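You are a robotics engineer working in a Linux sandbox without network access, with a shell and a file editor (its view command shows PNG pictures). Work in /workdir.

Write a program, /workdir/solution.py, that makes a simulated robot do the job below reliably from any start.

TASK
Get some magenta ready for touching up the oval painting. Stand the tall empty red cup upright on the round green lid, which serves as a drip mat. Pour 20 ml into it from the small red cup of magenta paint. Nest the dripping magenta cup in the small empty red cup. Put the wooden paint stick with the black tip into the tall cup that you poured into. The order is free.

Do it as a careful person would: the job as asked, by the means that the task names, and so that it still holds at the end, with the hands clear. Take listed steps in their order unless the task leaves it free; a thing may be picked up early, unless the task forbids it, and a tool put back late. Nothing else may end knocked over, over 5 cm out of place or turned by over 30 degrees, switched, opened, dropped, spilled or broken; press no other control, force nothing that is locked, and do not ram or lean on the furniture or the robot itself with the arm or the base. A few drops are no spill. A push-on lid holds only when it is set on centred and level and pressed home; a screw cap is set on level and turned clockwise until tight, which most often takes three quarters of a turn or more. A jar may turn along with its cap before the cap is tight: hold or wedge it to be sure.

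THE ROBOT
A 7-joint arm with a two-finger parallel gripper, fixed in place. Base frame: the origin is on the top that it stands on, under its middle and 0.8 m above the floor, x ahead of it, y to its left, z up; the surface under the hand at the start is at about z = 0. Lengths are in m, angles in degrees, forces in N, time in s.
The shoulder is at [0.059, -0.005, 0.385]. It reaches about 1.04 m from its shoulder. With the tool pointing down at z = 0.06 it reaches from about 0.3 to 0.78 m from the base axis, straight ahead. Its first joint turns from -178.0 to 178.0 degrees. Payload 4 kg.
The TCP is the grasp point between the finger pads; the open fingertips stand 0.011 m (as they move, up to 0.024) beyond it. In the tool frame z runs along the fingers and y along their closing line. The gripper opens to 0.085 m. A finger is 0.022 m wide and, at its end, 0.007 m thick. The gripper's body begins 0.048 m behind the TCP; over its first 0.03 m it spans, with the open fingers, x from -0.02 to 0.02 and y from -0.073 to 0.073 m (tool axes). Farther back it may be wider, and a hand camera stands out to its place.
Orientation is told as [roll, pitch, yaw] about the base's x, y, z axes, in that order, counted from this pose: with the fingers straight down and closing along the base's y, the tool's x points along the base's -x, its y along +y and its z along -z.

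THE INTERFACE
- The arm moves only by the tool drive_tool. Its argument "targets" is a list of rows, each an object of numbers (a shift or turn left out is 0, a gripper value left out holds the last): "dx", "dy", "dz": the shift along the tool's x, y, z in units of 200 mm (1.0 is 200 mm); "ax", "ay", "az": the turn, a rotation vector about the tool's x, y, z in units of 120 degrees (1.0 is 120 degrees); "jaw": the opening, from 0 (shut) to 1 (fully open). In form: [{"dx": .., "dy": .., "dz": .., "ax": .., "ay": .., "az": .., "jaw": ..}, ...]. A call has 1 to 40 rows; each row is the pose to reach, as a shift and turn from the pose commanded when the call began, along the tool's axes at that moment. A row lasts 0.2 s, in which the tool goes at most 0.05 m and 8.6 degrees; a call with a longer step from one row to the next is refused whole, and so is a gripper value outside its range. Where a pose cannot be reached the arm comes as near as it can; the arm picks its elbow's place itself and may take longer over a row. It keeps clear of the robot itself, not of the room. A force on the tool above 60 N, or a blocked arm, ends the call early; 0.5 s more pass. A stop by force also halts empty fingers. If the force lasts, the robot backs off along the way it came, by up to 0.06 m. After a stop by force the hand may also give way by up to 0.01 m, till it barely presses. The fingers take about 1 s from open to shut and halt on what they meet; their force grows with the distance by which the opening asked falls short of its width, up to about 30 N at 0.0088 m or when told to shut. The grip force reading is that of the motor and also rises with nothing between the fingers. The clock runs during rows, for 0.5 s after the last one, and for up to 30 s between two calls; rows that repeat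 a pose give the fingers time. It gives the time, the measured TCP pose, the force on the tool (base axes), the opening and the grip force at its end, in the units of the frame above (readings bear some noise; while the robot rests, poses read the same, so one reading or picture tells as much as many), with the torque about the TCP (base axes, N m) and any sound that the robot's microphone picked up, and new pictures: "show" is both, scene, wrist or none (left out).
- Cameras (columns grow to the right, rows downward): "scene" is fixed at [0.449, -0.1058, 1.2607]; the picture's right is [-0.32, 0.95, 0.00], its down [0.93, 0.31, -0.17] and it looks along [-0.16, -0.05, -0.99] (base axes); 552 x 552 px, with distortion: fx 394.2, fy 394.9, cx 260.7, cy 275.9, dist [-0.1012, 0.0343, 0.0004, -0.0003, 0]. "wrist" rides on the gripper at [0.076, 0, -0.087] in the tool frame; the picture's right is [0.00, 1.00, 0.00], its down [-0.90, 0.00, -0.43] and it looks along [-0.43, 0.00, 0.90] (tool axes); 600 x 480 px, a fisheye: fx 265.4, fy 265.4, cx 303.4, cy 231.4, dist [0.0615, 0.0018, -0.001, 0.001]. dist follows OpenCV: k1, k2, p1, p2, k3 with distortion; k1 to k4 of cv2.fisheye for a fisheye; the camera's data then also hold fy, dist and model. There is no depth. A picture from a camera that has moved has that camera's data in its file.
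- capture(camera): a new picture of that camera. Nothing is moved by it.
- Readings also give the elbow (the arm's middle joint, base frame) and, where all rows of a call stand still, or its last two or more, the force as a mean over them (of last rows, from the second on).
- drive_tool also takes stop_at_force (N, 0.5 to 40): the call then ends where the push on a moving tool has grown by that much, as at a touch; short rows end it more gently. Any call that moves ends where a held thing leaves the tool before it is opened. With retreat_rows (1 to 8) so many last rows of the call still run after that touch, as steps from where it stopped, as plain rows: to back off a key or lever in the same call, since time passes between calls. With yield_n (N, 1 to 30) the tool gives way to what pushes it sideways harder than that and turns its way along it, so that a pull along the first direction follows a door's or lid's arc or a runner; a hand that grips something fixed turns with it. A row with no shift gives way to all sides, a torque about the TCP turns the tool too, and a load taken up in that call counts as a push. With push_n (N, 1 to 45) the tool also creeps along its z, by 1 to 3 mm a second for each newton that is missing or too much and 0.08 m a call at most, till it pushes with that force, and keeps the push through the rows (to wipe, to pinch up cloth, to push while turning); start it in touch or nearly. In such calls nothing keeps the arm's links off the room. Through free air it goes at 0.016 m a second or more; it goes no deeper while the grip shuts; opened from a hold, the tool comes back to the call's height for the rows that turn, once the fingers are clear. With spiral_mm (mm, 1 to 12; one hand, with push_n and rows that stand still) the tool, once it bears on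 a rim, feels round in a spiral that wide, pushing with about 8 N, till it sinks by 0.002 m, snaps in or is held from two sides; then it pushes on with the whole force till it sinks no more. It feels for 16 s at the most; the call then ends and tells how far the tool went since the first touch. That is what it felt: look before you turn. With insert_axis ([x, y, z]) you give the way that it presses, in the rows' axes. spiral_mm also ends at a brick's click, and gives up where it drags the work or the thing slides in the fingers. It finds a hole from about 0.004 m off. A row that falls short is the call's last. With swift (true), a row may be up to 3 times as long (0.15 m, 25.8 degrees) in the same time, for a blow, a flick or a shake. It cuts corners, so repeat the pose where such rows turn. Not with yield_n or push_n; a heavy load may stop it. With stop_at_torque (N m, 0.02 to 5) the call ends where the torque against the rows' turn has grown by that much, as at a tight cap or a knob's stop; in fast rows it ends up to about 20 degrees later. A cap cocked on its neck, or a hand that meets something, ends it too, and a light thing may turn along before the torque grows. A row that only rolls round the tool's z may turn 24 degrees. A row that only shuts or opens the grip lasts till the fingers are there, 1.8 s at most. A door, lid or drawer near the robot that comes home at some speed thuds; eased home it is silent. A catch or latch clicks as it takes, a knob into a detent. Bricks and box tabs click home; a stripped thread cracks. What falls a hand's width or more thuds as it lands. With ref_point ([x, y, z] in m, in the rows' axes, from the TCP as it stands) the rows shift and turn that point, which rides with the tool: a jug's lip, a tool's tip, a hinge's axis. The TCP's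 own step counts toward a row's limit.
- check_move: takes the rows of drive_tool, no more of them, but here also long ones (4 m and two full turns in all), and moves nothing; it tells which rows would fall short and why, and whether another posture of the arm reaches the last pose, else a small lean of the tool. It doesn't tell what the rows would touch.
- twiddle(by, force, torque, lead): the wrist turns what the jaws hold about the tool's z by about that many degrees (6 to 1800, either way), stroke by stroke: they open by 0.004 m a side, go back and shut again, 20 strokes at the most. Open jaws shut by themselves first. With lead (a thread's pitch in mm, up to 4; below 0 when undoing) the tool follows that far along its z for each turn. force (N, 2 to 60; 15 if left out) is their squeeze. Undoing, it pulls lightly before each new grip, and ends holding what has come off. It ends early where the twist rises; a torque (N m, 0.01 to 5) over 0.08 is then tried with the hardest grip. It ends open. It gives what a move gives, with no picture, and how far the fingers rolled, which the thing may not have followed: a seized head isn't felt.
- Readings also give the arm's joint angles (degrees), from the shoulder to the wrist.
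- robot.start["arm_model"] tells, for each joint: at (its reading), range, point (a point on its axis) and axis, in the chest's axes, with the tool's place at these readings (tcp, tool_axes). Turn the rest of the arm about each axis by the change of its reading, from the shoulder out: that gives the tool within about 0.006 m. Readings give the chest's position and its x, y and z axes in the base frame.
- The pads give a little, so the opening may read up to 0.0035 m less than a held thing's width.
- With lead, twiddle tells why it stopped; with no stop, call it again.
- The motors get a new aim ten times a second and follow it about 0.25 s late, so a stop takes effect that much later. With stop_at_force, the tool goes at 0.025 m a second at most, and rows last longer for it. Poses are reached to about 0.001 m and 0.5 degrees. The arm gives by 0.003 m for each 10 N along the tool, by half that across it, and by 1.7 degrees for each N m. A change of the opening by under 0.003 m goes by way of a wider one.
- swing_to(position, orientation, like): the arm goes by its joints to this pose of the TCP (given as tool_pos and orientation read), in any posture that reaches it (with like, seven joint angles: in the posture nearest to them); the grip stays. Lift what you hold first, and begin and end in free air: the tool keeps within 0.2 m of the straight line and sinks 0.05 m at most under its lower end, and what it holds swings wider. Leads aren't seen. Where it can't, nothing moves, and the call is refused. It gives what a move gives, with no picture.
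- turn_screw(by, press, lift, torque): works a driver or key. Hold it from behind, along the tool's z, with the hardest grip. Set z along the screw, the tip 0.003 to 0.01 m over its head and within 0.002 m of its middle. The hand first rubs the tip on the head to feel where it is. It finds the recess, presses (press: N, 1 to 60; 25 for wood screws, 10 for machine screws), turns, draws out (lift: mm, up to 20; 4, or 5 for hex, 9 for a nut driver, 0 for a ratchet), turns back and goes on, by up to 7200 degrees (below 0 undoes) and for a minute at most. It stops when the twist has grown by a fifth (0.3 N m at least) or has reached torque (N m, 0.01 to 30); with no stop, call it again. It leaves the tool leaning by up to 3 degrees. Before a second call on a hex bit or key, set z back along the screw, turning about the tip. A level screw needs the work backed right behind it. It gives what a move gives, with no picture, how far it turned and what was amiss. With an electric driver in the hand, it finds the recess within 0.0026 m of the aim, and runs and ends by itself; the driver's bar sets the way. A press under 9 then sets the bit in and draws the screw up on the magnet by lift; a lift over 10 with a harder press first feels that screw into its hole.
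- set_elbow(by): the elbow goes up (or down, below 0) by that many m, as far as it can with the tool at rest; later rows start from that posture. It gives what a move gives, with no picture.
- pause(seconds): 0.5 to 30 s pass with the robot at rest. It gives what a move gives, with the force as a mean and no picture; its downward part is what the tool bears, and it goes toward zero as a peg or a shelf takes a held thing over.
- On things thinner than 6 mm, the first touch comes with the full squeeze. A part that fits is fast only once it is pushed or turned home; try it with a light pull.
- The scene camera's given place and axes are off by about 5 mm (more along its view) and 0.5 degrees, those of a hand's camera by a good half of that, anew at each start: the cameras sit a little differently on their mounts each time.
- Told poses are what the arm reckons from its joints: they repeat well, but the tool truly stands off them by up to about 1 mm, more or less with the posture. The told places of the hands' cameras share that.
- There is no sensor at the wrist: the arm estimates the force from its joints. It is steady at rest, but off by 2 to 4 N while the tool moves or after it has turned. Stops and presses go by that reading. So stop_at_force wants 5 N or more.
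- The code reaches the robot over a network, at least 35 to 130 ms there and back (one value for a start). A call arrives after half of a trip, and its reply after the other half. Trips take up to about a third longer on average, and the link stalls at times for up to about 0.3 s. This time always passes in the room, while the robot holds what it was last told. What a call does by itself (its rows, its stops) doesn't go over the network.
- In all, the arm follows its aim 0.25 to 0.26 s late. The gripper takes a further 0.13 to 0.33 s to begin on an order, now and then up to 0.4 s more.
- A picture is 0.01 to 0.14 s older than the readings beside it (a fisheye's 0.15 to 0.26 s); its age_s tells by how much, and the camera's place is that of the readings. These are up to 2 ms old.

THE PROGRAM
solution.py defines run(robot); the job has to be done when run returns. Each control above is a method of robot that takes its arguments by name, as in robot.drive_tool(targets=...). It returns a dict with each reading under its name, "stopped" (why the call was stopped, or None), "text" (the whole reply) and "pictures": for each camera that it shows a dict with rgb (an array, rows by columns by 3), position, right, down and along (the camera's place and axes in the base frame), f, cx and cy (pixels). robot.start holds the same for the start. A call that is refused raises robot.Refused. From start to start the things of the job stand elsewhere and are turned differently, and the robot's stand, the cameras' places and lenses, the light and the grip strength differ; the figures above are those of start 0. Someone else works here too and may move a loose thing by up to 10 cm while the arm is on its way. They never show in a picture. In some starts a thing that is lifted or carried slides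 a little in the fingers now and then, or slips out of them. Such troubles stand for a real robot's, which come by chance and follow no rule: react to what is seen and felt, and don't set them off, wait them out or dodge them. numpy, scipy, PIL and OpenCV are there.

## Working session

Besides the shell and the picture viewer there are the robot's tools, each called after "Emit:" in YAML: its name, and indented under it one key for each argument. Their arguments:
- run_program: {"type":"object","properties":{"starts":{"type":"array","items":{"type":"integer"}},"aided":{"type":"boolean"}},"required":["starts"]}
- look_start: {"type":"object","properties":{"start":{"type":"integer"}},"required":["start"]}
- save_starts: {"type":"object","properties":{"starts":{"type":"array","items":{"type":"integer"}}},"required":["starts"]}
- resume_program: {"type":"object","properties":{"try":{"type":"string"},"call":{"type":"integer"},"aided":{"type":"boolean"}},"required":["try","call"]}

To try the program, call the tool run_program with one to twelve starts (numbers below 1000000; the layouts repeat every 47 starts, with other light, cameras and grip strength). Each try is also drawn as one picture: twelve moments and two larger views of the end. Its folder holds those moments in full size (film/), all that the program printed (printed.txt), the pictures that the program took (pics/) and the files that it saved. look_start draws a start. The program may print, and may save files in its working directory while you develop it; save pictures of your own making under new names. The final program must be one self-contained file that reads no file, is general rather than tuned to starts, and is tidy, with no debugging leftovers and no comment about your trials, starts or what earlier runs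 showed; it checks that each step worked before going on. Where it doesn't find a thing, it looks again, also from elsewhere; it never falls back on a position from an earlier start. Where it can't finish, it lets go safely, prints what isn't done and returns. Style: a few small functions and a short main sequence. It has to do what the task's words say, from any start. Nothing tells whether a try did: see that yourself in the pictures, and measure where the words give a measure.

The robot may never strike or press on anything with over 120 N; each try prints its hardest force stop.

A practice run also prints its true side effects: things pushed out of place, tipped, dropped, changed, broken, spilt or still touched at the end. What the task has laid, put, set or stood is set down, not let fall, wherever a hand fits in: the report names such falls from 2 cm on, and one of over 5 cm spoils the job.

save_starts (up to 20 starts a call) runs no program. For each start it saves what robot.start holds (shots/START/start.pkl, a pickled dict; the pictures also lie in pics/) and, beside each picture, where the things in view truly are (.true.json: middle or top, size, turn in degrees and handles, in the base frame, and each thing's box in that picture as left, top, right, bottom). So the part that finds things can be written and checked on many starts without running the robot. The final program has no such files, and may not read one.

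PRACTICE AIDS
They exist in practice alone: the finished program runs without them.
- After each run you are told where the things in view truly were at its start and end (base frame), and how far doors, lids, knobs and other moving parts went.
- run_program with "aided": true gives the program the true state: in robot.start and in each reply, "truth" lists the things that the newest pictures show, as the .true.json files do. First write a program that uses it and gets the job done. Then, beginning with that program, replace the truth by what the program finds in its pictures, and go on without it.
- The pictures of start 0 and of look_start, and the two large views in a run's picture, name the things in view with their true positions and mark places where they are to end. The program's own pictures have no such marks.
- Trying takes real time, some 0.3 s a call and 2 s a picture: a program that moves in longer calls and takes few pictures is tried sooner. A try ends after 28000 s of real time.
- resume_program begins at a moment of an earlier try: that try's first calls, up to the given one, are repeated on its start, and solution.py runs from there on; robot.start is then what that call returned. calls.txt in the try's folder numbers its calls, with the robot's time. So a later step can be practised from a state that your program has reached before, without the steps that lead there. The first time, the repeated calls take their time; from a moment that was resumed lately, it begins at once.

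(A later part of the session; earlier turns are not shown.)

```bash
cd /workdir && cat src/d_find.py src/e_map.py
```

```text
# ---------------------------------------------------------------- finding things

Patch = namedtuple("Patch", "points classes wanted enough")

PAINTING_AXES = np.array([0.1935, 0.125])
STICK_TIP, STICK_END = 0.012, -0.138
EDGE_STEPS = (0.001, 0.002, 0.0035)


@dataclass(eq=False)
class Thing:
    """A thing's frame is at its foot; the stick's lies in the black tip, with x pointing out of that end."""
    name: str
    radius: float
    height: float
    body: np.ndarray
    signs: list  # what shows it whichever way it is turned
    outline: list
    flank: tuple = ()  # what shows only from the side
    angles: range = range(1)
    open_gap: float = 0.0
    hold_gap: float = 0.0
    sag: float = 0.0  # how far it may sink in the fingers when it is lifted
    marks: np.ndarray = None  # lines of points across a pattern on it that shows while it is held
    axis: tuple = (0, 0, 1)


def edge_patches(outline, classes, inside=True):
    """The classes are seen on one side of outline(margin) and not on the other."""
    return [Patch(np.concatenate([outline(side * step) for step in EDGE_STEPS]), classes, (side < 0) == inside, 1)
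            for side in (-1, 1)]


def red_cup(name, radius, foot, height, rim, signs, **grasp):
    """The signs are rings on the cup's mouth: (share of its radius, classes, share of the ring that shows them)."""
    body = ring(np.r_[foot / 2, np.linspace(foot, radius, 5)], np.r_[0, np.linspace(0, height, 5)], 16).reshape(-1, 3)
    signs = [Patch(ring(share * radius, height, 9), classes, True, enough) for share, classes, enough in signs]
    glare = 0.0017 if rim == PALE else 0.0003  # a white rim looks this much wider than it is
    outline = edge_patches(lambda margin: ring(radius + glare + margin, height), rim)
    flank = (Patch(ring(0.8 * foot, 0.2 * height, 5), RED, True, 0.1),)
    return Thing(name, radius, height, body, signs, outline, flank, **grasp)


def stick_outline(margin):
    half = 0.009 + margin
    sides = [(x, y, 0.002) for x in np.linspace(STICK_END + 0.012, 0, 14) for y in (-half, half)]
    ends = [(x, y, 0.002) for x in (STICK_END - margin, STICK_TIP + margin) for y in (-0.002, 0, 0.002)]
    return np.array(sides + ends)


def painting_outline(margin, z=0.064, count=60):
    return ring(1.0, z, count) * [*(PAINTING_AXES + margin), 1]


TALL = red_cup("tall cup", 0.036, 0.024, 0.085, PALE, [(0.4, PALE | MAGENTA | WOOD, 0.8), (0.8, WHITE | WOOD, 0.6)],
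               open_gap=0.082, hold_gap=0.0645, sag=0.018)
SPARE = red_cup("small empty cup", 0.024, 0.016, 0.048, PALE, [(0.4, PALE, 0.8)], open_gap=0.064, hold_gap=0.0415)
PAINT = red_cup("magenta cup", 0.024, 0.016, 0.048, PALE | MAGENTA, [(0.4, MAGENTA, 0.8)],
                open_gap=0.064, hold_gap=0.0405, marks=ring(np.arange(0.019, 0.0281, 0.0005), 0.048, 60))
LID = Thing("green lid", 0.0445, 0.01, ring(np.linspace(0.01, 0.0445, 4), 0.01, 24).reshape(-1, 3),
            signs=[Patch(ring(radius, 0.01, 5), GREEN, True, 0.9) for radius in (0.015, 0.033)],
            outline=edge_patches(lambda margin: ring(0.0445 + 1.5 * margin, 0.01), GREEN))
STICK = Thing("paint stick", 0.009, 0.002, stick_outline(0),
              signs=[Patch(ring(0.003, 0.002, 4), BLACK, True, 0.5),
                     Patch(ring(0.022, 0.002, 8), TABLE | WOOD, True, 0.6)],
              outline=[Patch(place(shift(np.linspace(STICK_END + 0.01, -0.04, 7), 0, 0.002)), WOOD, True, 0.9),
                       *edge_patches(stick_outline, WOOD | BLACK | PALE)],
              angles=range(0, 360, 5), open_gap=0.032, hold_gap=0.0166, axis=(1, 0, 0),
              marks=place(shift(np.arange(-0.03, 0.008, 0.001)[:, None], np.linspace(-0.006, 0.006, 13), 0.002)))
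PAINTING = Thing("painting", 0.125, 0.066,
                 np.concatenate([painting_outline(0, 0.06, 240)]
                                + [painting_outline(-inset, 0.066, 240) for inset in np.arange(0, 0.125, 0.006)]),
                 signs=[Patch(ring(radius, 0.066, 8), TABLE | WOOD | PALE, False, 0.7) for radius in (0.05, 0.1)],
                 outline=edge_patches(lambda margin: painting_outline(2.5 * margin), TABLE | WOOD, inside=False),
                 angles=range(0, 180, 10))


def over_painting(points, painting, margin=0.0):
    local = (points[..., :2] - place(painting)[:2]) @ painting[:2, :2]
    return norm(local / (PAINTING_AXES + margin), axis=-1) < 1


def agreement(views, patches, poses, painting=None, floor=0.0):
    """How well (0 to 1) the views, the steep ones most, bear out a thing at each pose."""
    scores = np.ones(len(poses))
    for patch in patches:
        alive = np.flatnonzero(scores > floor)
        points = apply(poses[alive], patch.points)
        seen_share, right_share = np.full(len(alive), 0.01), 0
        for view in views:
            camera = place(view.pose)
            classes = view.classes_at(points)
            seen = classes & SEEN > 0
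            if painting is not None:
                part = (camera[2] - PAINTING.height) / (camera[2] - points[..., 2:])
                seen &= (part[..., 0] > 1) | ~over_painting(camera + part * (points - camera), painting, 0.003)
            sight = camera - place(poses)[alive]
            weight = (sight[:, 2] / norm(sight, axis=1)) ** 4
            seen_share += weight * seen.mean(axis=1)
            right_share += weight * (seen & ((classes & patch.classes > 0) == patch.wanted)).mean(axis=1)
        scores[alive] *= np.minimum(right_share / seen_share / patch.enough, 1)
    return scores


def best_near(score, pose, spread):
    """The pose near this one that scores best, and its score; spread is the doubt in its shift and turn."""
    random = np.random.default_rng(0)
    mean, scatter = np.zeros(6), np.diag(np.square(spread))
    for _ in range(8):
        trials = random.multivariate_normal(mean, scatter, 15 * np.count_nonzero(spread) ** 2)
        best = trials[np.argsort(score(pose @ shift(*trials.T[:3]) @ twist(trials[:, 3:])))[-len(trials) // 7:]]
        mean, scatter = best.mean(axis=0), 0.15 * scatter + np.cov(best.T)
    pose = pose @ shift(*mean[:3]) @ twist(mean[3:])
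    return pose, score(pose[None])[0]


def refine(views, patches, pose, spread, painting=None):
    return best_near(lambda poses: agreement(views, patches, poses, painting), pose, spread)


def search(views, thing, spots, painting=None, more_signs=()):
    """The best pose for a thing at about one of the spots, and its score."""
    signs = [*more_signs, *thing.signs]
    poses = shift(*spots.T)
    poses = poses[agreement(views, signs, poses, painting, floor=0.4) > 0.4]
    poses = (poses[:, None] @ yaw(list(thing.angles))).reshape(-1, 4, 4)
    scores = agreement(views, signs + thing.outline, poses, painting, floor=0.15)
    spread = [0.004, 0.004, 0, 0, 0, 3 * (len(thing.angles) > 1)]
    fits = [(None, 0.0)]
    while len(fits) < 4 and len(poses) and scores.max() > 0.4 * fits[-1][1]:
        best = poses[scores.argmax()]
        fits.append(refine(views, signs + thing.outline, best, spread, painting))
        scores[norm(place(poses) - place(best), axis=1) < 0.04] = 0
    return max(fits, key=lambda fit: fit[1])


def pattern(view, thing, poses):
    """How the brightness changes along the marks of a thing at each pose, as unit vectors."""
    points = apply(poses, thing.marks.reshape(-1, 3))
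    green = np.log(view.colours_at(points)[..., 1] + 20).reshape(-1, *thing.marks.shape[:2])
    changes = np.diff(green, axis=1)
    changes = (changes / np.sqrt(np.square(changes).sum(axis=1, keepdims=True) + 0.02)).reshape(len(poses), -1)
    return changes / norm(changes, axis=1, keepdims=True).clip(min=2)


def track(view, thing, known, hand, grip):
    """The grip with which a held thing's pattern best matches the known one, and how well (0 to 1)."""
    def likeness(hands):
        return pattern(view, thing, hands @ inv(grip)) @ known

    play = [0.001, 0.001, 0.001, 1, 1, 1]
    steady = best_near(likeness, hand, play)
    slides = shift(*np.outer(np.arange(-0.016, 0.0161, 0.002), thing.axis @ grip[:3, :3]).T)
    slips = (pitch(np.arange(-32, 33, 2))[:, None] @ slides).reshape(-1, 4, 4)
    slipped = np.concatenate([hand @ shift(y=side) @ slips for side in (-0.0012, 0, 0.0012)])
    moved = best_near(likeness, slipped[likeness(slipped).argmax()], play)
    fitted, score = moved if moved[1] > steady[1] + 0.08 else steady
    return grip @ inv(fitted) @ hand, score


# ---------------------------------------------------------------- free space

class Clutter:
    """Whatever stands on the table, as the cells that no view has seen the table paper through."""

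    CELL = 0.01

    def __init__(self, views):
        self.cells = table_grid(self.CELL)[:, :, None] + np.outer(np.arange(0.005, 0.27, self.CELL), [0, 0, 1])
        self.solid = np.ones(self.cells.shape[:3], bool)
        paper = sum(view.classes_at(self.cells[:, :, 0]) & TABLE for view in views) >= 2
        parts, _ = ndimage.label(ndimage.binary_opening(paper))
        main = parts == np.bincount(parts[parts > 0]).argmax()
        self.table = cv2.fillConvexPoly(np.zeros(main.shape, np.uint8), cv2.convexHull(np.argwhere(main.T)), 1) > 0
        self.solid &= ndimage.binary_dilation(self.table, iterations=5)[..., None]
        for view in views:
            self.carve(view)

    def carve(self, view):
        self.solid[self.solid] = view.classes_at(self.cells[self.solid]) & TABLE == 0

    def on_table(self, points):
        index = np.round((points[..., :2] - self.cells[0, 0, 0, :2]) / self.CELL).astype(int)
        return ndimage.binary_dilation(self.table, iterations=3)[tuple(np.clip(index, 0, np.array(self.table.shape) - 1).T)]

    def erase(self, is_known):
        self.solid[self.solid] = ~is_known(self.cells[self.solid])

    def surface(self):
        """The outer cells of what rises from the table, with all that may jut out from the tall pieces."""
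        rising = np.logical_and.accumulate(self.solid, axis=2) & ndimage.binary_erosion(self.table, iterations=2)[..., None]
        rising = ndimage.binary_opening(rising, np.ones((2, 2, 1)))
        near_tall = ndimage.distance_transform_edt(~rising[..., 12]) <= 6
        kept = ndimage.binary_dilation(rising, iterations=2, mask=self.solid) | (self.solid & near_tall[..., None])
        return self.cells[kept & ~ndimage.binary_erosion(kept)]


def over_stand(points):
    return (np.abs(points[..., :2] - [0.015, 0.044]) < [0.125, 0.194]).all(axis=-1)


def stand_points():
    """The robot's plate, the camera's pole and the arm's column."""
    plate = np.mgrid[-0.09:0.12:22j, -0.13:0.218:36j, 0.02:0.1:5j].reshape(3, -1).T
    pole = ring(0.03, np.arange(0.1, 1.0, 0.015), 12) + [-0.052, 0.17, 0]
    column = ring(0.05, np.arange(0.1, 0.44, 0.015), 16) + SHOULDER * [1, 1, 0]
    return np.concatenate([plate, pole.reshape(-1, 3), column.reshape(-1, 3)])


class Room:
    """Tells how much room the hand, the forearm and a held thing have along a path."""

    def __init__(self, points):
        self.tree = spatial.cKDTree(points)

    def around(self, points, ample):
        return self.tree.query(points, distance_upper_bound=ample)[0].clip(max=ample)

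    def hand_gaps(self, path, gap, ample):
        """The least distance to an obstacle, up to ample, for each part of the hand and the forearm."""
        poses = densify(path)
        spheres = hand_shape(gap)
        centres = apply(poses, spheres[:, :3])
        table = np.where(spheres[:, 3] > 0.012, centres[..., 2], 1)
        wrist, elbow, _ = arm_posture(poses)
        forearm = self.around(np.linspace(wrist, elbow, 6, axis=1)[:, 1:], ample + 0.055) - 0.055
        hand = np.minimum(self.around(centres, ample + 0.055), table) - spheres[:, 3]
        return np.c_[hand, forearm].min(axis=0).clip(max=ample)

    def load_gap(self, path, load, ample):
        """The same for a held thing, given as points in the tool frame."""
        return self.around(apply(densify(path), load), ample).min()


def strain(path):
    """0 where all joints have ample room along the whole path, 1 where one of them comes to its end."""
    poses = densify(path)
    return max(joint_strain(poses).max(), (np.abs(swivel(poses)).max() - 60) / 105)
```

```bash
cd /workdir && cat src/f_bench.py src/g_skills.py
```

```text
# ---------------------------------------------------------------- looking and planning

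# The way to the work and the way out are tool poses; grip is the tool's pose in the frame of the thing handled.
Move = namedtuple("Move", "anchor grip way_in way_out dislike", defaults=[0.0])
HEADINGS = np.arange(0, 360, 10)
FOUND = 0.45
WORK_ROOM, TRAVEL_ROOM = 0.03, 0.045
TARGET_ML, TOLERANCE_ML = 20.0, 3.5
POURING_ANGLE, ML_PER_DEGREE = 60.5, 0.85  # tipped this far, the small cup keeps 15 of its 35 ml


def from_shoulder(angle, radius, z, side=0.0):
    return shift(*SHOULDER[:2]) @ yaw(angle) @ shift(radius, side, z)


def middle(thing, pose):
    return place(pose @ shift((STICK_TIP + STICK_END) / 2 if thing is STICK else 0))


def load_of(thing, grip):
    """The held thing as points in the tool frame."""
    return apply(inv(grip), np.unique(np.r_[thing.body, thing.body - [0, 0, thing.sag]], axis=0))


class Bench:
    """What the robot knows of the table, of the thing in its hand and of how far the job has come."""

    def __init__(self, arm):
        self.arm = arm
        self.paper, self.mount = PAPER_RGB, np.eye(4)
        self.clutter = None
        self.poses = {}
        self.held = self.grip = self.way_back = self.pattern = None
        self.used_grips = []
        self.poured, self.pouring_angle = 0.0, POURING_ANGLE
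        self.stick_is_in = False

    def shoot(self):
        return self.arm.robot.capture(camera="wrist")["pictures"]["wrist"], self.arm.pose, self.arm.gap

    def develop(self, shot):
        view = View(*shot, self.paper, self.mount)
        self.paper = view.paper
        if self.clutter:
            self.clutter.carve(view)
        return view

    def look(self):
        return self.develop(self.shoot())

    def visit(self, poses, count):
        """Pictures from the first poses that the arm can reach, keeping above all clutter."""
        shots = []
        for pose in poses:
            path = arc(self.arm.pose, within_reach(pose), 0.3)
            if len(shots) < count and self.arm.can_follow(path):
                self.arm.follow(path)
                shots.append(self.shoot())
        return shots

    def sweep(self, offset=0):
        """Pictures of the whole table."""
        angles = np.array([-80, -40, 0, 40, 80]) + offset
        near = from_shoulder(angles, 0.32, 0.36) @ yaw([-30, 50, -50, 50, -10]) @ lean(0)
        far = from_shoulder(angles[::-1], 0.5, 0.36) @ lean(30)
        return self.visit([*near, *far], 10)

    def inspect(self, target, count):
        """Views of a place on the table from above, the hand being empty."""
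        offset = target - SHOULDER
        radius = norm(offset[:2])
        attitude = lean(np.interp(radius, [0.35, 0.7, 0.9], [5, 25, 45]))
        stations = [(-0.13, 0.12), (-0.13, -0.12), (-0.06, 0), (0.03, -0.1), (0.03, 0.1), (0.1, 0)]
        poses = [from_shoulder(bearing(offset), radius + out, 0.29, side) @ attitude for out, side in stations]
        return [self.develop(shot) for shot in self.visit(poses, count)]

    def survey(self):
        """Calibrates the camera, maps the clutter and finds the painting and the things of the job."""
        shots = self.sweep()
        self.mount = mount_error([self.develop(shot) for shot in shots])
        views = [self.develop(shot) for shot in shots]
        self.clutter = Clutter(views)
        for thing in (PAINTING, TALL, PAINT, SPARE, LID, STICK):
            self.search_table(thing, views)

    def search(self, thing, views, spots, least_score, more_signs=()):
        """Notes where the thing is, if it shows at one of the spots; says whether it does."""
        painting = None if thing is PAINTING else self.poses.get(PAINTING)
        if thing is SPARE and TALL in self.poses:
            spots = spots[norm((spots - place(self.poses[TALL]))[:, :2], axis=1) > TALL.radius + 0.01]
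        pose, score = search(views, thing, spots, painting, more_signs)
        if score > least_score:
            self.poses[thing] = pose
        return score > least_score

    def search_table(self, thing, views):
        spots = table_grid(0.025 if thing is PAINTING else 0.008).reshape(-1, 3)
        return self.search(thing, views, spots[self.clutter.on_table(spots)], FOUND / 2, thing.flank)

    def search_near(self, thing, views):
        """Looks for the thing as far from its last place as someone may have moved it."""
        spots = np.mgrid[-0.15:0.15:0.006, -0.15:0.15:0.006, 0:1].reshape(3, -1).T
        return self.search(thing, views, place(self.poses[thing]) + spots[norm(spots, axis=1) < 0.15], FOUND)

    def locate(self, thing, count=2):
        """Finds the thing afresh: near its last place, else anywhere on the table."""
        for offset in (15, -15, None):
            if thing in self.poses and self.search_near(thing, self.inspect(middle(thing, self.poses[thing]), count)):
                if self.arm.is_wound():
                    self.arm.unwind()
                return self.poses[thing]
            if offset:
                self.search_table(thing, [self.develop(shot) for shot in self.sweep(offset)])
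        raise Trouble(f"the {thing.name} is not to be seen")

    def confirm(self, thing, views):
        """Refines the thing's pose from close views; says whether it is still where it was."""
        spread = [0.003, 0.003, 0, 0, 0, 1.5 * (thing is STICK)]
        pose, score = refine(views, thing.outline, self.poses[thing], spread, self.poses.get(PAINTING))
        still = score > FOUND and norm(place(pose) - place(self.poses[thing])) < 0.012
        if still:
            self.poses[thing] = pose
        return still

    def held_pose(self):
        return self.arm.pose @ inv(self.grip)

    def stands_on(self, thing, base, tolerance):
        if thing is self.held or thing not in self.poses or base not in self.poses:
            return False
        return norm((place(self.poses[thing]) - place(self.poses[base]))[:2]) < tolerance

    def room(self, *ignored):
        """All obstacles but the held thing and the ignored ones."""
        clutter = self.clutter
        clutter.erase(over_stand)
        points = [stand_points()]
        for thing, pose in self.poses.items():
            if thing is self.held:
                continue
            body = apply(pose, thing.body)
            footprint = spatial.cKDTree(body[:, :2])
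            clutter.erase(lambda cells: footprint.query(cells[:, :2], distance_upper_bound=0.014)[0] < 1)
            if thing not in ignored and thing is not LID:
                points.append(body)
        return Room(np.concatenate(points + [clutter.surface()]))

    def travel(self, room, goal, then=()):
        """Goes to the goal by the lowest clear way, if the arm can do that and then go on; says whether it can."""
        arm = self.arm
        for height in np.arange(0.1, 0.42, 0.04):
            over = swing(arm.pose, goal, height)
            gap = room.hand_gaps(over, arm.gap, TRAVEL_ROOM).min()
            if self.held:
                gap = min(gap, room.load_gap(over, load_of(self.held, self.grip), TRAVEL_ROOM))
            if gap > TRAVEL_ROOM - 0.001:
                break
        way = arc(arm.pose, goal, height)
        if not arm.can_follow([*way, *then]):
            return False
        arm.follow(way, 0.55 if self.held else 1.0)
        return True

    def approach(self, ranking):
        """Brings the hand to the start of the best move that the arm can make, and returns that move."""
        room = self.room()
        for _, move in ranking[:25]:
            if self.travel(room, move.way_in[0], [*move.way_in[1:], *move.way_out]):
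                return move
        raise Stuck("the hand has no clear way there")


def cost(room, thing, move, taking=False):
    """Near 0 for a move with ample room, infinite for one that cannot be made."""
    path = np.array([*move.way_in, *move.way_out])
    effort = strain(path)
    if effort > 1:
        return np.inf
    overhead = within_reach(shift(z=0.12) @ path[0])
    gaps = room.hand_gaps([overhead, *path], thing.open_gap, WORK_ROOM)
    if move.grip is not None:
        carried = [move.way_in[-1], *move.way_out] if taking else move.way_in
        gaps = np.r_[gaps, room.load_gap(carried, apply(inv(move.grip), thing.body), WORK_ROOM)]
    if gaps.min() < -0.006:
        return np.inf
    crowding = (1 - gaps / WORK_ROOM) ** 2
    return move.dislike + crowding.max() + 3 * crowding.mean() + 1500 * max(0.003 - gaps.min(), 0) + 0.6 * effort ** 3


def ranked(room, thing, moves, taking=False):
    costs = [cost(room, thing, move, taking) for move in moves]
    return [(costs[index], moves[index]) for index in np.argsort(costs) if np.isfinite(costs[index])]


# ---------------------------------------------------------------- moves

# A held thing goes along path, in the target's frame; from aside metres away the camera sees the target beside it.
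Job = namedtuple("Job", "thing target path aside spins")
NESTED_HEIGHT = 0.026
CUP_FLOOR, FLOOR_RADIUS, WALL_SLOPE = 0.0015, 0.0253, 0.115  # inside the tall cup


def upright(pose):
    return shift(*place(pose))


def backed(pose, distance=0.07):
    return pose @ shift(z=-distance)


def way_from_painting(bench, thing, wanted):
    """The shortest shift that takes a round thing's middle the wanted distance from the painting's edge."""
    if PAINTING not in bench.poses or thing is STICK:
        return np.zeros(3)
    spot, painting = place(bench.poses[thing]), bench.poses[PAINTING]
    offsets = (spot - apply(painting, painting_outline(0, 0, 720))) * [1, 1, 0]
    nearest = offsets[norm(offsets, axis=1).argmin()]
    side = -1 if over_painting(spot, painting) else 1
    return side * nearest / norm(nearest) * max(wanted - side * norm(nearest), 0)


def fingertip(tilt):
    """The leaning hand with the lowest corner of its nearly shut fingertips at the origin."""
    return lean(tilt) @ shift(0.011 * np.sign(tilt), 0, -0.0235)


def cradle_grips():
    """The thin tall cup is not squeezed: the pads close round its narrow part, and it hangs between their edges."""
    return [(shift(-0.0035, 0, 0.051) @ lean(tilt) @ shift(-0.011, 0, -0.005), abs(tilt - 42) / 200)
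            for tilt in (35, 42, 50, 57)]


def rim_grips(*tilts):
    """Grips on a small cup; with the camera right above its rim, a slip would be hard to see."""
    return [(shift(z=PAINT.height + 0.001) @ lean(tilt), abs(tilt) / 200 + 0.5 * (tilt > 10)) for tilt in tilts]


def stick_grips():
    return [(shift(-0.11) @ yaw(turn) @ fingertip(tilt), abs(tilt * (1 - turn / 90) - 25) / 100 + turn / 200)
            for turn in (0, 180) for tilt in (-42, -30, -15, 15, 30, 42)]


def taking_moves(bench, thing, grip):
    aside = way_from_painting(bench, thing, thing.radius + 0.012)
    lifts = [shift(z=0.004), shift(*aside[:2], 0.004), shift(*aside[:2], 0.075)]
    moves = []
    for anchor in [np.eye(4)] if thing is STICK else yaw(HEADINGS):
        grasp = bench.poses[thing] @ anchor @ grip
        moves.append(Move(anchor, grip, [backed(grasp), grasp], [lift @ grasp for lift in lifts]))
    return moves


def setting_path(height):
    return shift(z=height + np.array([0.075, 0.035, 0]))


def pouring_path(last):
    """The magenta cup tipping up to this angle, its lip over the tall cup's middle and its foot just above the rim."""
    angles = np.linspace(0, last, 9)
    lip = shift(0.008, 0, TALL.height + 0.012 + PAINT.height * np.cos(np.radians(angles + 9)))
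    return lip @ pitch(angles) @ shift(-PAINT.radius, 0, -PAINT.height)


def leaning_stick(x, z, slant):
    return shift(x, 0, z) @ pitch(90 - slant) @ shift(-STICK_TIP)


def dipping_path():
    """The stick going in steeply and then leaning toward the rim."""
    return np.array([leaning_stick(0.004, TALL.height + 0.04, 12), leaning_stick(0.008, 0.015, 12),
                     leaning_stick(0.012, CUP_FLOOR + 0.004, 24)])


STAND = Job(TALL, LID, setting_path(LID.height), 0.14, [0])
POUR = Job(PAINT, TALL, pouring_path(66), 0.06, [0, 180])
NEST = Job(PAINT, SPARE, setting_path(NESTED_HEIGHT), 0.07, [0])
DIP = Job(STICK, TALL, dipping_path(), 0.09, [0])


def job_ranking(bench, room, job, grip):
    moves = []
    for spun in yaw(job.spins) @ grip:
        for anchor in yaw(HEADINGS):
            work = bench.poses[job.target] @ anchor @ job.path @ spun
            moves.append(Move(anchor, spun, work, [work[0] if job is POUR else backed(work[-1])]))
    return ranked(room, job.thing, moves)


def with_lookouts(bench, job, move):
    """The move, begun from each of the places where the held thing does not hide the target."""
    start = move.way_in[0]
    facing = yaw(heading(start))
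    attitudes = facing @ lean([25, -20]) if job is DIP else [shift(*-place(start)) @ start]
    over = shift(*place(bench.poses[job.target])[:2], place(start)[2]) @ facing
    for side, dislike in ((180, 0.0), (115, 0.15), (245, 0.15)):
        for spot in place(over @ yaw(side) @ shift([job.aside, 1.3 * job.aside], 0, [0.01, 0.08])):
            for lookout in shift(*spot) @ attitudes:
                yield move._replace(way_in=[lookout, *move.way_in], dislike=dislike)


# ---------------------------------------------------------------- skills

def sight(bench, thing, view):
    """Sees that the thing is still about where it was; returns the motion that brings a plan up to date."""
    before = bench.poses[thing]
    if not bench.confirm(thing, [view]):
        raise Trouble(f"the {thing.name} is no longer where it was")
    return bench.poses[thing] @ inv(before)


def close_in(bench, thing, ranking, to_touch):
    """Brings the hand in by the best move, looking on the way; returns the move, fitted to where the thing is.

    With to_touch, the hand goes on until the fingertips press lightly on what lies there.
    """
    arm = bench.arm
    move = bench.approach(ranking)
    change = sight(bench, thing, bench.look())
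    arm.follow([change @ backed(move.way_in[-1], 0.04)], 0.5)
    change = sight(bench, thing, bench.look()) @ change
    goal = change @ move.way_in[-1]
    if arm.follow([backed(goal, 0.035), shift(z=0.005 * to_touch) @ goal], 0.12, stop_at_force=10):
        raise Trouble("the hand met something on its way in")
    if to_touch:
        if not arm.follow([shift(z=-0.005) @ goal], 0.025, stop_at_force=5):
            raise Trouble("the fingertips found nothing to touch")
        arm.follow([shift(z=-0.001) @ arm.pose])
    return move._replace(way_out=change @ np.array(move.way_out))


def grasp(bench, thing, grips, jobs):
    """Takes hold of the thing with the grip that best suits both the taking and the jobs; returns the way out."""
    arm, room = bench.arm, bench.room(thing)
    rooms = [bench.room(thing, job.target) for job in jobs]
    ranking = []
    for grip, dislike in grips:
        dislike += 0.2 * sum(np.allclose(grip, used) for used in bench.used_grips)
        options = ranked(room, thing, taking_moves(bench, thing, grip), taking=True)
        for job, job_room in zip(jobs, rooms) if options else []:
            dislike += min((price for price, _ in job_ranking(bench, job_room, job, grip)), default=np.inf)
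        ranking += [(price + dislike, move) for price, move in options if np.isfinite(dislike)]
    arm.set_gap(thing.open_gap)
    move = close_in(bench, thing, sorted(ranking, key=lambda option: option[0]), to_touch=thing is STICK)
    arm.set_gap(thing.hold_gap)
    bench.held, bench.grip = thing, inv(bench.poses[thing] @ move.anchor) @ arm.pose
    bench.way_back = move.way_out[::-1] @ inv(bench.grip)
    bench.used_grips.append(move.grip)
    feel_hold(bench)
    return move.way_out


def take(bench, thing, grips, jobs):
    way_out = grasp(bench, thing, grips, jobs)
    if thing.marks is not None:
        bench.pattern = pattern(bench.look(), thing, bench.held_pose()[None])[0]
    bench.arm.follow(way_out, 0.25)
    check_hold(bench, bench.look())


def feel_hold(bench):
    """A squeezed thing keeps the fingers a little wider than they were told."""
    thing = bench.held
    if not thing.sag and not 0.0008 < bench.arm.gap - thing.hold_gap < 0.009:
        raise Lost(f"the fingers do not hold the {thing.name}")


def check_hold(bench, view):
    """Sees that the thing is in the fingers and notes how it sits there; says whether it has stayed put."""
    feel_hold(bench)
    thing, before = bench.held, bench.held_pose()
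    if thing is TALL:
        _, score = refine([view], thing.outline[:1], before, [0.004, 0.001, 0.008, 0, 0, 0])
        if score < 0.7:
            raise Lost("the tall cup is not in the fingers")
    else:
        grip, score = track(view, thing, bench.pattern, bench.arm.pose, bench.grip)
        if score > 0.55:
            bench.grip = grip
        elif thing is PAINT:
            raise Stuck("the magenta cup sits askew in the fingers")
    view.hide(apply(bench.arm.pose, load_of(thing, bench.grip)))
    slip = inv(before) @ bench.held_pose()
    return norm(place(slip)) < 0.006 and norm(turn_of(slip)) < 5


def release(bench, pose):
    """Lets go of the held thing, which then stands at the pose, and backs away."""
    thing = bench.held
    bench.arm.set_gap(thing.open_gap)
    bench.poses[thing], bench.held = pose, None
    bench.arm.follow([backed(bench.arm.pose)], 0.3)


def put_back(bench):
    """Sets the held thing down where it was taken from."""
    above, low, _ = bench.way_back @ bench.grip
    if not bench.travel(bench.room(), above, [low]):
        raise Trouble(f"the {bench.held.name} cannot be put back")
    bench.arm.follow([shift(z=-0.004) @ low], 0.1, stop_at_force=5)
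    release(bench, bench.poses[bench.held])


def bring(bench, job):
    """Carries the held thing to where the job's target is in view.

    Returns a function that turns a path of the thing in the target's frame into tool poses.
    """
    for _ in range(4):
        room, grip = bench.room(job.target), bench.grip
        best = job_ranking(bench, room, job, grip)[:12]
        move = bench.approach(ranked(room, job.thing, [way for _, move in best for way in with_lookouts(bench, job, move)]))
        view = bench.look()
        steady = check_hold(bench, view)
        if not bench.confirm(job.target, [view]):
            if not bench.search_near(job.target, [view]):
                break
        elif steady:
            return lambda path: bench.poses[job.target] @ move.anchor @ path @ move.grip @ inv(grip) @ bench.grip
    raise Stuck(f"the {job.target.name} is not to be seen")


def slide(bench, thing, spot, travel):
    """Presses the fingertips on a spot of a flat thing (in its frame) and draws it over the table."""
    arm = bench.arm
    touches = (upright(bench.poses[thing] @ shift(*spot, thing.height)) @ yaw(HEADINGS)[:, None]
               @ np.array([fingertip(tilt) for tilt in (-15, 15, 30, 45)])).reshape(-1, 4, 4)
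    moves = [Move(None, None, [backed(touch), touch], shift(*travel) @ [touch, backed(touch)]) for touch in touches]
    arm.set_gap(0.0)
    close_in(bench, thing, ranked(bench.room(thing), thing, moves), to_touch=True)
    arm.follow([shift(*travel) @ arm.pose], 0.08)
    arm.follow([backed(arm.pose)], 0.3)
    arm.set_gap(MAX_GAP)
    bench.poses[thing] = shift(*travel) @ bench.poses[thing]


def watch_pour(bench):
    """A view in which the magenta cup has stayed put in the fingers and the tall cup in its place."""
    view = bench.look()
    if not check_hold(bench, view):
        raise Trouble("the magenta cup slid in the fingers")
    sight(bench, TALL, view)
    return view


def tip(bench, path):
    """Tips the magenta cup until no more runs out, lets it drip off over the tall cup and comes back."""
    arm, lookout = bench.arm, bench.arm.pose
    arm.follow(path[:1], 0.4)
    watch_pour(bench)
    arm.follow(path[1:5], 0.4)
    arm.follow(path[5:], 0.2)
    arm.pause(8)
    arm.follow(path[:2:-1], 0.4)
    arm.pause(3)
    arm.follow([*path[2::-1], lookout], 0.4)


def paint_volume(view, cup):
    """Millilitres in the tall cup at this pose, from how much wider than its floor the paint looks."""
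    if agreement([view], [Patch(ring(0.014, 0.01, 24), MAGENTA | RED, True, 1)], cup[None])[0] < 0.35:
        return 0.0
    camera = place(view.pose)
    height = camera[2] - place(cup)[2]
    points = apply(cup, ring(np.arange(0.022, 0.032, 0.00005), CUP_FLOOR, 120))
    brightening = ndimage.gaussian_filter1d(view.colours_at(points)[..., 1], 6, axis=0, order=1)
    edge = points[brightening.argmax(axis=0), np.arange(120)]
    at_mouth = points[100] + (camera - points[100]) * TALL.height / height
    edge = edge[norm((at_mouth - place(cup))[:, :2], axis=1) < TALL.radius - 0.003, :2]
    circle = optimize.least_squares(lambda fit: (norm(edge - fit[:2], axis=1) - fit[2]) / 0.0003,
                                    [*place(cup)[:2], 0.027], loss="cauchy", x_scale=0.001).x
    depth = (circle[2] - FLOOR_RADIUS) / (WALL_SLOPE + circle[2] / height)
    return 1e6 * np.pi * (FLOOR_RADIUS + WALL_SLOPE * depth / 2) ** 2 * depth


def stick_shows(views, cup):
    """Whether a stick leans in the tall cup at this pose."""
    poses = (cup @ yaw(HEADINGS))[:, None] @ np.array([leaning_stick(0.017, CUP_FLOOR, slant) for slant in (22, 28, 34)])
    return agreement(views, STICK.outline[:1], poses.reshape(-1, 4, 4)).max() > 0.55
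```

```bash
cd /workdir && cat src/h_job.py; cat dbg.py; cat build.sh lg.sh ed.py dev.py
```

```text
# ---------------------------------------------------------------- the job

def clear_lid(bench):
    """Draws the lid out from under the painting far enough for the tall cup to stand on its middle."""
    for _ in range(3):
        bench.locate(LID)
        travel = way_from_painting(bench, LID, TALL.radius + 0.01)
        if norm(travel) < 0.006:
            return
        slide(bench, LID, 0.018 * travel[:2] / norm(travel), travel)
    raise Trouble("the lid stays under the painting")


def find_tall_cup(bench):
    """Looks at the tall cup from two sides and returns the views."""
    views = bench.inspect(place(bench.poses[TALL]), 2)
    if not bench.search_near(TALL, views):
        raise Trouble("the tall cup is not to be seen")
    return views


def find_lid_under_cup(bench, views):
    for view in views:
        view.hide(apply(bench.poses[TALL], TALL.body))
    if not bench.confirm(LID, views) and not bench.search_near(LID, views):
        del bench.poses[LID]
    if not bench.stands_on(TALL, LID, LID.radius):
        bench.poses[TALL][2, 3] = 0


def stand_tall_cup(bench):
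    if bench.held is not TALL:
        if not bench.stands_on(TALL, LID, LID.radius):
            clear_lid(bench)
        bench.locate(TALL, 3)
        take(bench, TALL, cradle_grips(), [STAND])
    path = bring(bench, STAND)(STAND.path)
    bench.arm.follow(path[:2], 0.4)
    bench.arm.follow(path[2:], 0.1, stop_at_force=8)
    release(bench, bench.poses[LID] @ STAND.path[-1])
    find_lid_under_cup(bench, find_tall_cup(bench))


def clear_spare(bench):
    """Sets the small empty cup just clear of the painting if it stands under it."""
    bench.locate(SPARE)
    travel = way_from_painting(bench, SPARE, SPARE.radius + 0.012)
    if norm(travel) > 0.006:
        way_out = grasp(bench, SPARE, rim_grips(-40, -30, -20, 10, 20, 30, 40, 50), [])
        bench.arm.follow([*way_out[:2], shift(z=-0.004) @ way_out[1]], 0.1)
        release(bench, shift(*travel) @ bench.poses[SPARE])


def take_paint(bench, jobs):
    if bench.held is not PAINT:
        clear_spare(bench)
        bench.locate(PAINT)
        take(bench, PAINT, rim_grips(-20, -10, 0, 10, 20), jobs)


def pour_paint(bench):
    """Tipping to the same angle again pours no more, so a pour during which the cup slid is simply repeated."""
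    take_paint(bench, [POUR, NEST])
    tip(bench, bring(bench, POUR)(pouring_path(bench.pouring_angle)))
    bench.poured = paint_volume(watch_pour(bench), bench.poses[TALL])
    if bench.poured < TARGET_ML - TOLERANCE_ML:
        bench.pouring_angle += min(TARGET_ML - bench.poured, 6) / ML_PER_DEGREE


def nest_cups(bench):
    take_paint(bench, [NEST])
    path = bring(bench, NEST)(NEST.path)
    bench.arm.follow(path[:2], 0.3)
    touched = bench.arm.follow([shift(z=-0.008) @ path[2]], 0.06, stop_at_force=5)
    if not touched or place(bench.arm.pose)[2] > place(path[2])[2] + 0.013:
        raise Trouble("the magenta cup does not sink into the empty one")
    release(bench, bench.poses[SPARE] @ NEST.path[-1])
    if not bench.confirm(PAINT, [bench.look()]):
        del bench.poses[PAINT]


def add_stick(bench):
    if bench.held is not STICK:
        inward = (SHOULDER - place(bench.locate(STICK))) * [1, 1, 0]
        try:
            take(bench, STICK, stick_grips(), [DIP])
        except Stuck:
            slide(bench, STICK, (-0.1, 0), 0.1 * inward / norm(inward))
            return
    path = bring(bench, DIP)(DIP.path)
    bench.arm.follow(path[:1], 0.5)
    bench.arm.follow(path[1:], 0.2)
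    release(bench, bench.poses[STICK])
    views = find_tall_cup(bench)
    bench.stick_is_in = stick_shows(views, bench.poses[TALL])
    find_lid_under_cup(bench, views)


def steps_left(bench):
    """The steps still to do, those with the held thing first."""
    steps = [(stand_tall_cup, TALL, bench.stands_on(TALL, LID, 0.012)),
             (pour_paint, PAINT, bench.poured >= TARGET_ML - TOLERANCE_ML),
             (nest_cups, PAINT, bench.stands_on(PAINT, SPARE, 0.008)),
             (add_stick, STICK, bench.stick_is_in)]
    return [step for step, thing, done in sorted(steps, key=lambda step: step[1] is not bench.held) if not done]


def recover(bench, trouble):
    """Gets the hand clear, and empty unless the step can go on with what it holds."""
    arm = bench.arm
    try:
        if bench.held and isinstance(trouble, Lost):
            release(bench, bench.poses[bench.held])
        elif bench.held and isinstance(trouble, Stuck):
            put_back(bench)
        elif place(arm.pose)[2] < 0.15:
            arm.follow([shift(z=0.06) @ arm.pose if bench.held else backed(arm.pose)], 0.3)
        if not bench.held:
            arm.follow([within_reach(shift(z=max(0.3 - place(arm.pose)[2], 0.01)) @ arm.pose)], 0.7)
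    except Trouble as further:
        print(f"While getting clear: {further}")
    if not bench.held:
        arm.set_gap(MAX_GAP)
        arm.unwind()


def run(robot):
    bench = Bench(Arm(robot))
    bench.arm.unwind()
    bench.survey()
    tries = []
    while (steps := steps_left(bench)) and tries.count(steps[0]) < 5:
        tries.append(steps[0])
        try:
            steps[0](bench)
        except Trouble as trouble:
            print(f"{steps[0].__name__}: {trouble}")
            recover(bench, trouble)
    if steps:
        recover(bench, Stuck())
        print("Not done:", ", ".join(step.__name__ for step in steps))


# ======================= development wrapper (not part of the final program)
import pickle, time, traceback
np.set_printoptions(precision=3, suppress=True, linewidth=200)
NAMES = {TALL: 'mixing cup', SPARE: 'spare paint cup', PAINT: 'cup of magenta paint', LID: 'tub lid', STICK: 'paint stick', PAINTING: 'oval painting'}
LOG, SHOTS, TRUTH, STATE = [], [], {}, {}
def log(*a):
    LOG.append('%6.1f ' % STATE['t'] + ' '.join(str(x) for x in a))
class Spy:
    def __init__(s, robot): s.r = robot; s.start = robot.start; s.Refused = robot.Refused; s.n = 0; s.see(robot.start)
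    def see(s, r):
        STATE['t'] = r.get('t') or STATE.get('t', 0)
        for t in r.get('truth') or []:
            o = TRUTH.get(t['name'])
            b = STATE.get('bench')
            if o and t['name'] not in ('yoghurt pot','jar lid','wet coaster','stir stick') and norm(np.subtract(o['centre'], t['centre'])) > .004 and not (b and b.held and NAMES[b.held] == t['name']): log('MOVED', t['name'], o['centre'], '->', t['centre'], 'tilt', t.get('tilt'))
            TRUTH[t['name']] = t
        for l in r['text'].split('\n'):
            if 'heard' in l or ('out of reach' in l): log('TEXT', l[:150])
    def __getattr__(s, name):
        def call(**kw):
            r = getattr(s.r, name)(**kw); s.see(r)
            if name == 'check_move' and 'fall short' in r['text']: log('  check:', r['text'][:170].replace('\n', ' '))
            if r.get('stopped'): log('  stop:', r['stopped'][:70], r['tool_pos'])
            return r
        return call
def off(thing, pose):
    t = TRUTH.get(NAMES[thing])
    if pose is None or t is None: return '-'
    c = middle(thing, pose) if thing is STICK else place(pose @ shift(z=thing.height / 2))
    return np.round(1e3 * (c - t['centre']), 1)[:2 if thing is PAINTING else 3], t.get('tilt')
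def wrapfn(owner, name, after):
    get = (lambda: owner[name]) if isinstance(owner, dict) else (lambda: getattr(owner, name))
    f = get()
    def g(*a, **k):
        t = time.time()
        try: r = f(*a, **k)
        except Trouble as e:
            log(name, 'TROUBLE', e); raise
        after(r, *a, dt=time.time() - t, **k); return r
    g.__name__ = name
    owner.__setitem__(name, g) if isinstance(owner, dict) else setattr(owner, name, g)
def a_shoot(r, b, dt):
    STATE['bench'] = b
    SHOTS.append(dict(r[0], pose=r[1], gap=r[2], tag='', t=STATE['t'], truth=dict(TRUTH), held=b.held and b.held.name, grip=b.grip, mount=b.mount, poses={t.name: p.copy() for t, p in b.poses.items()}))
wrapfn(Bench, 'shoot', a_shoot)
wrapfn(globals(), 'search', lambda r, v, th, *a, dt: log('search', th.name, 'pic', len(SHOTS) - 1, '%.2f' % r[1], off(th, r[0])))
wrapfn(Bench, 'survey', lambda r, b, dt: log('mount', place(b.mount) * 1e3, turn_of(b.mount), 'real %.0fs' % dt))
def a_confirm(r, b, th, v, dt):
    log('confirm', th.name, 'pic', len(SHOTS) - 1, r, '%.2f' % agreement(v, th.outline, b.poses[th][None], b.poses.get(PAINTING))[0], off(th, b.poses[th]))
wrapfn(Bench, 'confirm', a_confirm)
def a_approach(r, b, ranking, dt):
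    k = [m is r for _, m in ranking].index(True); p = r.way_in[-1]
    log('approach #%d/%d cost %.2f' % (k, len(ranking), ranking[k][0]), 'swivel %.0f tilt %.0f' % (swivel(p), np.degrees(np.arctan2(p[2, 0], -p[2, 2]))), 'q', np.round(b.arm.reply['joint angles']).astype(int), 'spin' if r.grip is not None and r.grip[1, 1] > .5 else '')
wrapfn(Bench, 'approach', a_approach)
def a_hold(r, b, v, dt):
    log('hold', b.held.name, 'pic', len(SHOTS) - 1, 'gap', b.arm.gap, STATE.pop('track', ''), 'err', off(b.held, b.held_pose()), 'nom %.0f' % np.degrees(np.arccos(min(b.held_pose()[2, 2], 1))), '' if r else 'SLID')
def a_track(r, v, th, known, hand, grip, dt):
    ch = inv(grip) @ r[0]; STATE['track'] = 'track %.2f %s %s' % (r[1], np.round(place(ch) * 1e3, 1), np.round(turn_of(ch), 1))
    if r[1] < .55: log(STATE['track'])
G = globals()
wrapfn(G, 'check_hold', a_hold)
wrapfn(G, 'track', a_track)
wrapfn(G, 'grasp', lambda r, b, th, *a, dt: log('took', th.name, b.arm.gap, b.arm.reply['gripper_force'], 'real %.0fs' % dt))
wrapfn(G, 'release', lambda r, b, p, dt: log('released'))
wrapfn(G, 'paint_volume', lambda r, *a, dt: log('volume pic', len(SHOTS) - 1, r))
wrapfn(G, 'stick_shows', lambda r, *a, dt: log('stick shows', r))
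wrapfn(Arm, 'unwind', lambda r, a, dt: log('unwind'))
_pause = Arm.pause
def pause(a, seconds):
    _pause(a, seconds)
    if seconds > 5:
        STATE['bench'].shoot(); log('tipped', TRUTH['cup of magenta paint']['tilt'])
Arm.pause = pause
_run = run
def run(robot):
    t = time.time()
    try: _run(Spy(robot))
    except Exception: print(traceback.format_exc()[-900:]); log(traceback.format_exc())
    finally:
        log('real %.0fs' % (time.time() - t))
        open('log.txt', 'w').write('\n'.join(LOG) + '\n')
        pickle.dump((SHOTS, TRUTH), open('pics.pkl', 'wb'))
#!/bin/sh
# build.sh [extra files]: solution.py = src/*.py + extras
cd /workdir && cat src/*.py "$@" > solution.py && python3 -c "import solution"
#!/bin/sh
# lg.sh run start [n]
grep -v -E 'MOVED (yoghurt|jar lid|wet coaster|stir stick)' /workdir/runs/$1_start$2/log.txt | sed 's/array//g; s/  */ /g' | cut -c1-170 | head -${3:-60}
def sub(f,a,b):
    f='/workdir/src/'+[x for x in __import__('os').listdir('/workdir/src') if x.startswith(f)][0]
    s=open(f).read(); assert s.count(a)==1,(f,a,s.count(a)); open(f,'w').write(s.replace(a,b))
def between(f,a,b,new):
    f='/workdir/src/'+[x for x in __import__('os').listdir('/workdir/src') if x.startswith(f)][0]
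    s=open(f).read(); i=s.index(a); j=s.index(b,i+1) if b else len(s); open(f,'w').write(s[:i]+new+s[j:])
import pickle,glob,time,sys,os
src=''.join(open(f).read() for f in sorted(glob.glob('/workdir/src/*.py')))
exec(compile(src,'src','exec'))
np.set_printoptions(precision=3,suppress=True,linewidth=200)
def load(f,mount=None):
    if mount is None: mount=mount_error(load(f,np.eye(4))[0][:15])
    pics,T=pickle.load(open(f,'rb'));paper=PAPER_RGB;V=[]
    for p in pics:
        v=View(p,p['pose'],p['gap'],paper,mount);paper=v.paper;v.tag=p['tag'];v.hand=p['pose'];V.append(v)
    return V,T
def paint(v):
    im=np.zeros(v.classes.shape+(3,),np.uint8);im[v.classes&SEEN>0]=(0,0,160)
    for b,c in((TABLE,(150,110,60)),(WOOD,(255,220,120)),(RED,(255,0,0)),(MAGENTA,(255,0,255)),(GREEN,(0,200,0)),(BLACK,(40,40,40)),(PALE,(220,220,220))): im[v.classes&b>0]=c
    return cv2.resize(im,v.rgb.shape[1::-1],interpolation=cv2.INTER_AREA)
def tile(ims,cols,f='/workdir/v/m.jpg',s=1):
    ims=[np.clip(i,0,255).astype(np.uint8) for i in ims];ims+=[ims[0]*0]*(-len(ims)%cols)
    M=np.vstack([np.hstack(ims[k:k+cols]) for k in range(0,len(ims),cols)])
    cv2.imwrite(f,cv2.resize(M,None,fx=s,fy=s,interpolation=cv2.INTER_AREA if s<1 else cv2.INTER_CUBIC)[...,::-1],[1,92])
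NAMES = {TALL: 'mixing cup', SPARE: 'spare paint cup', PAINT: 'cup of magenta paint', LID: 'tub lid', STICK: 'paint stick', PAINTING: 'oval painting'}
_c={}
def shots(run,s):
    k=(run,s)
    if k not in _c: _c[k]=pickle.load(open(f'/workdir/runs/{run:03d}_start{s}/pics.pkl','rb'))[0]
    return _c[k]
def view(run,s,i):
    S=shots(run,s);p=S[i];v=View(p,p['pose'],p['gap'],PAPER_RGB,S[-1]['mount']);v.p=p;v.hand=p['pose'];return v
def tpose(v,th):
    t=v.p['truth'][NAMES[th]]
    if th is STICK: return shift(*t['centre'][:2])@yaw(t['yaw']+90)@shift(-(STICK_TIP+STICK_END)/2)
    return shift(*t['centre'][:2],0 if th is PAINTING else round(t['centre'][2]-th.height/2,3))@yaw(t['yaw'])
def crop(v,pt,r=60,z=3,cl=True):
    u,w=np.clip(v.pixels(np.array(pt)).astype(int),r,[600-r,480-r]);a=v.rgb[w-r:w+r,u-r:u+r]
    o=[cv2.resize(a,None,fx=z,fy=z,interpolation=cv2.INTER_CUBIC)]
    if cl: o.append(cv2.resize(paint(v)[w-r:w+r,u-r:u+r],None,fx=z,fy=z,interpolation=cv2.INTER_NEAREST))
    return o
```

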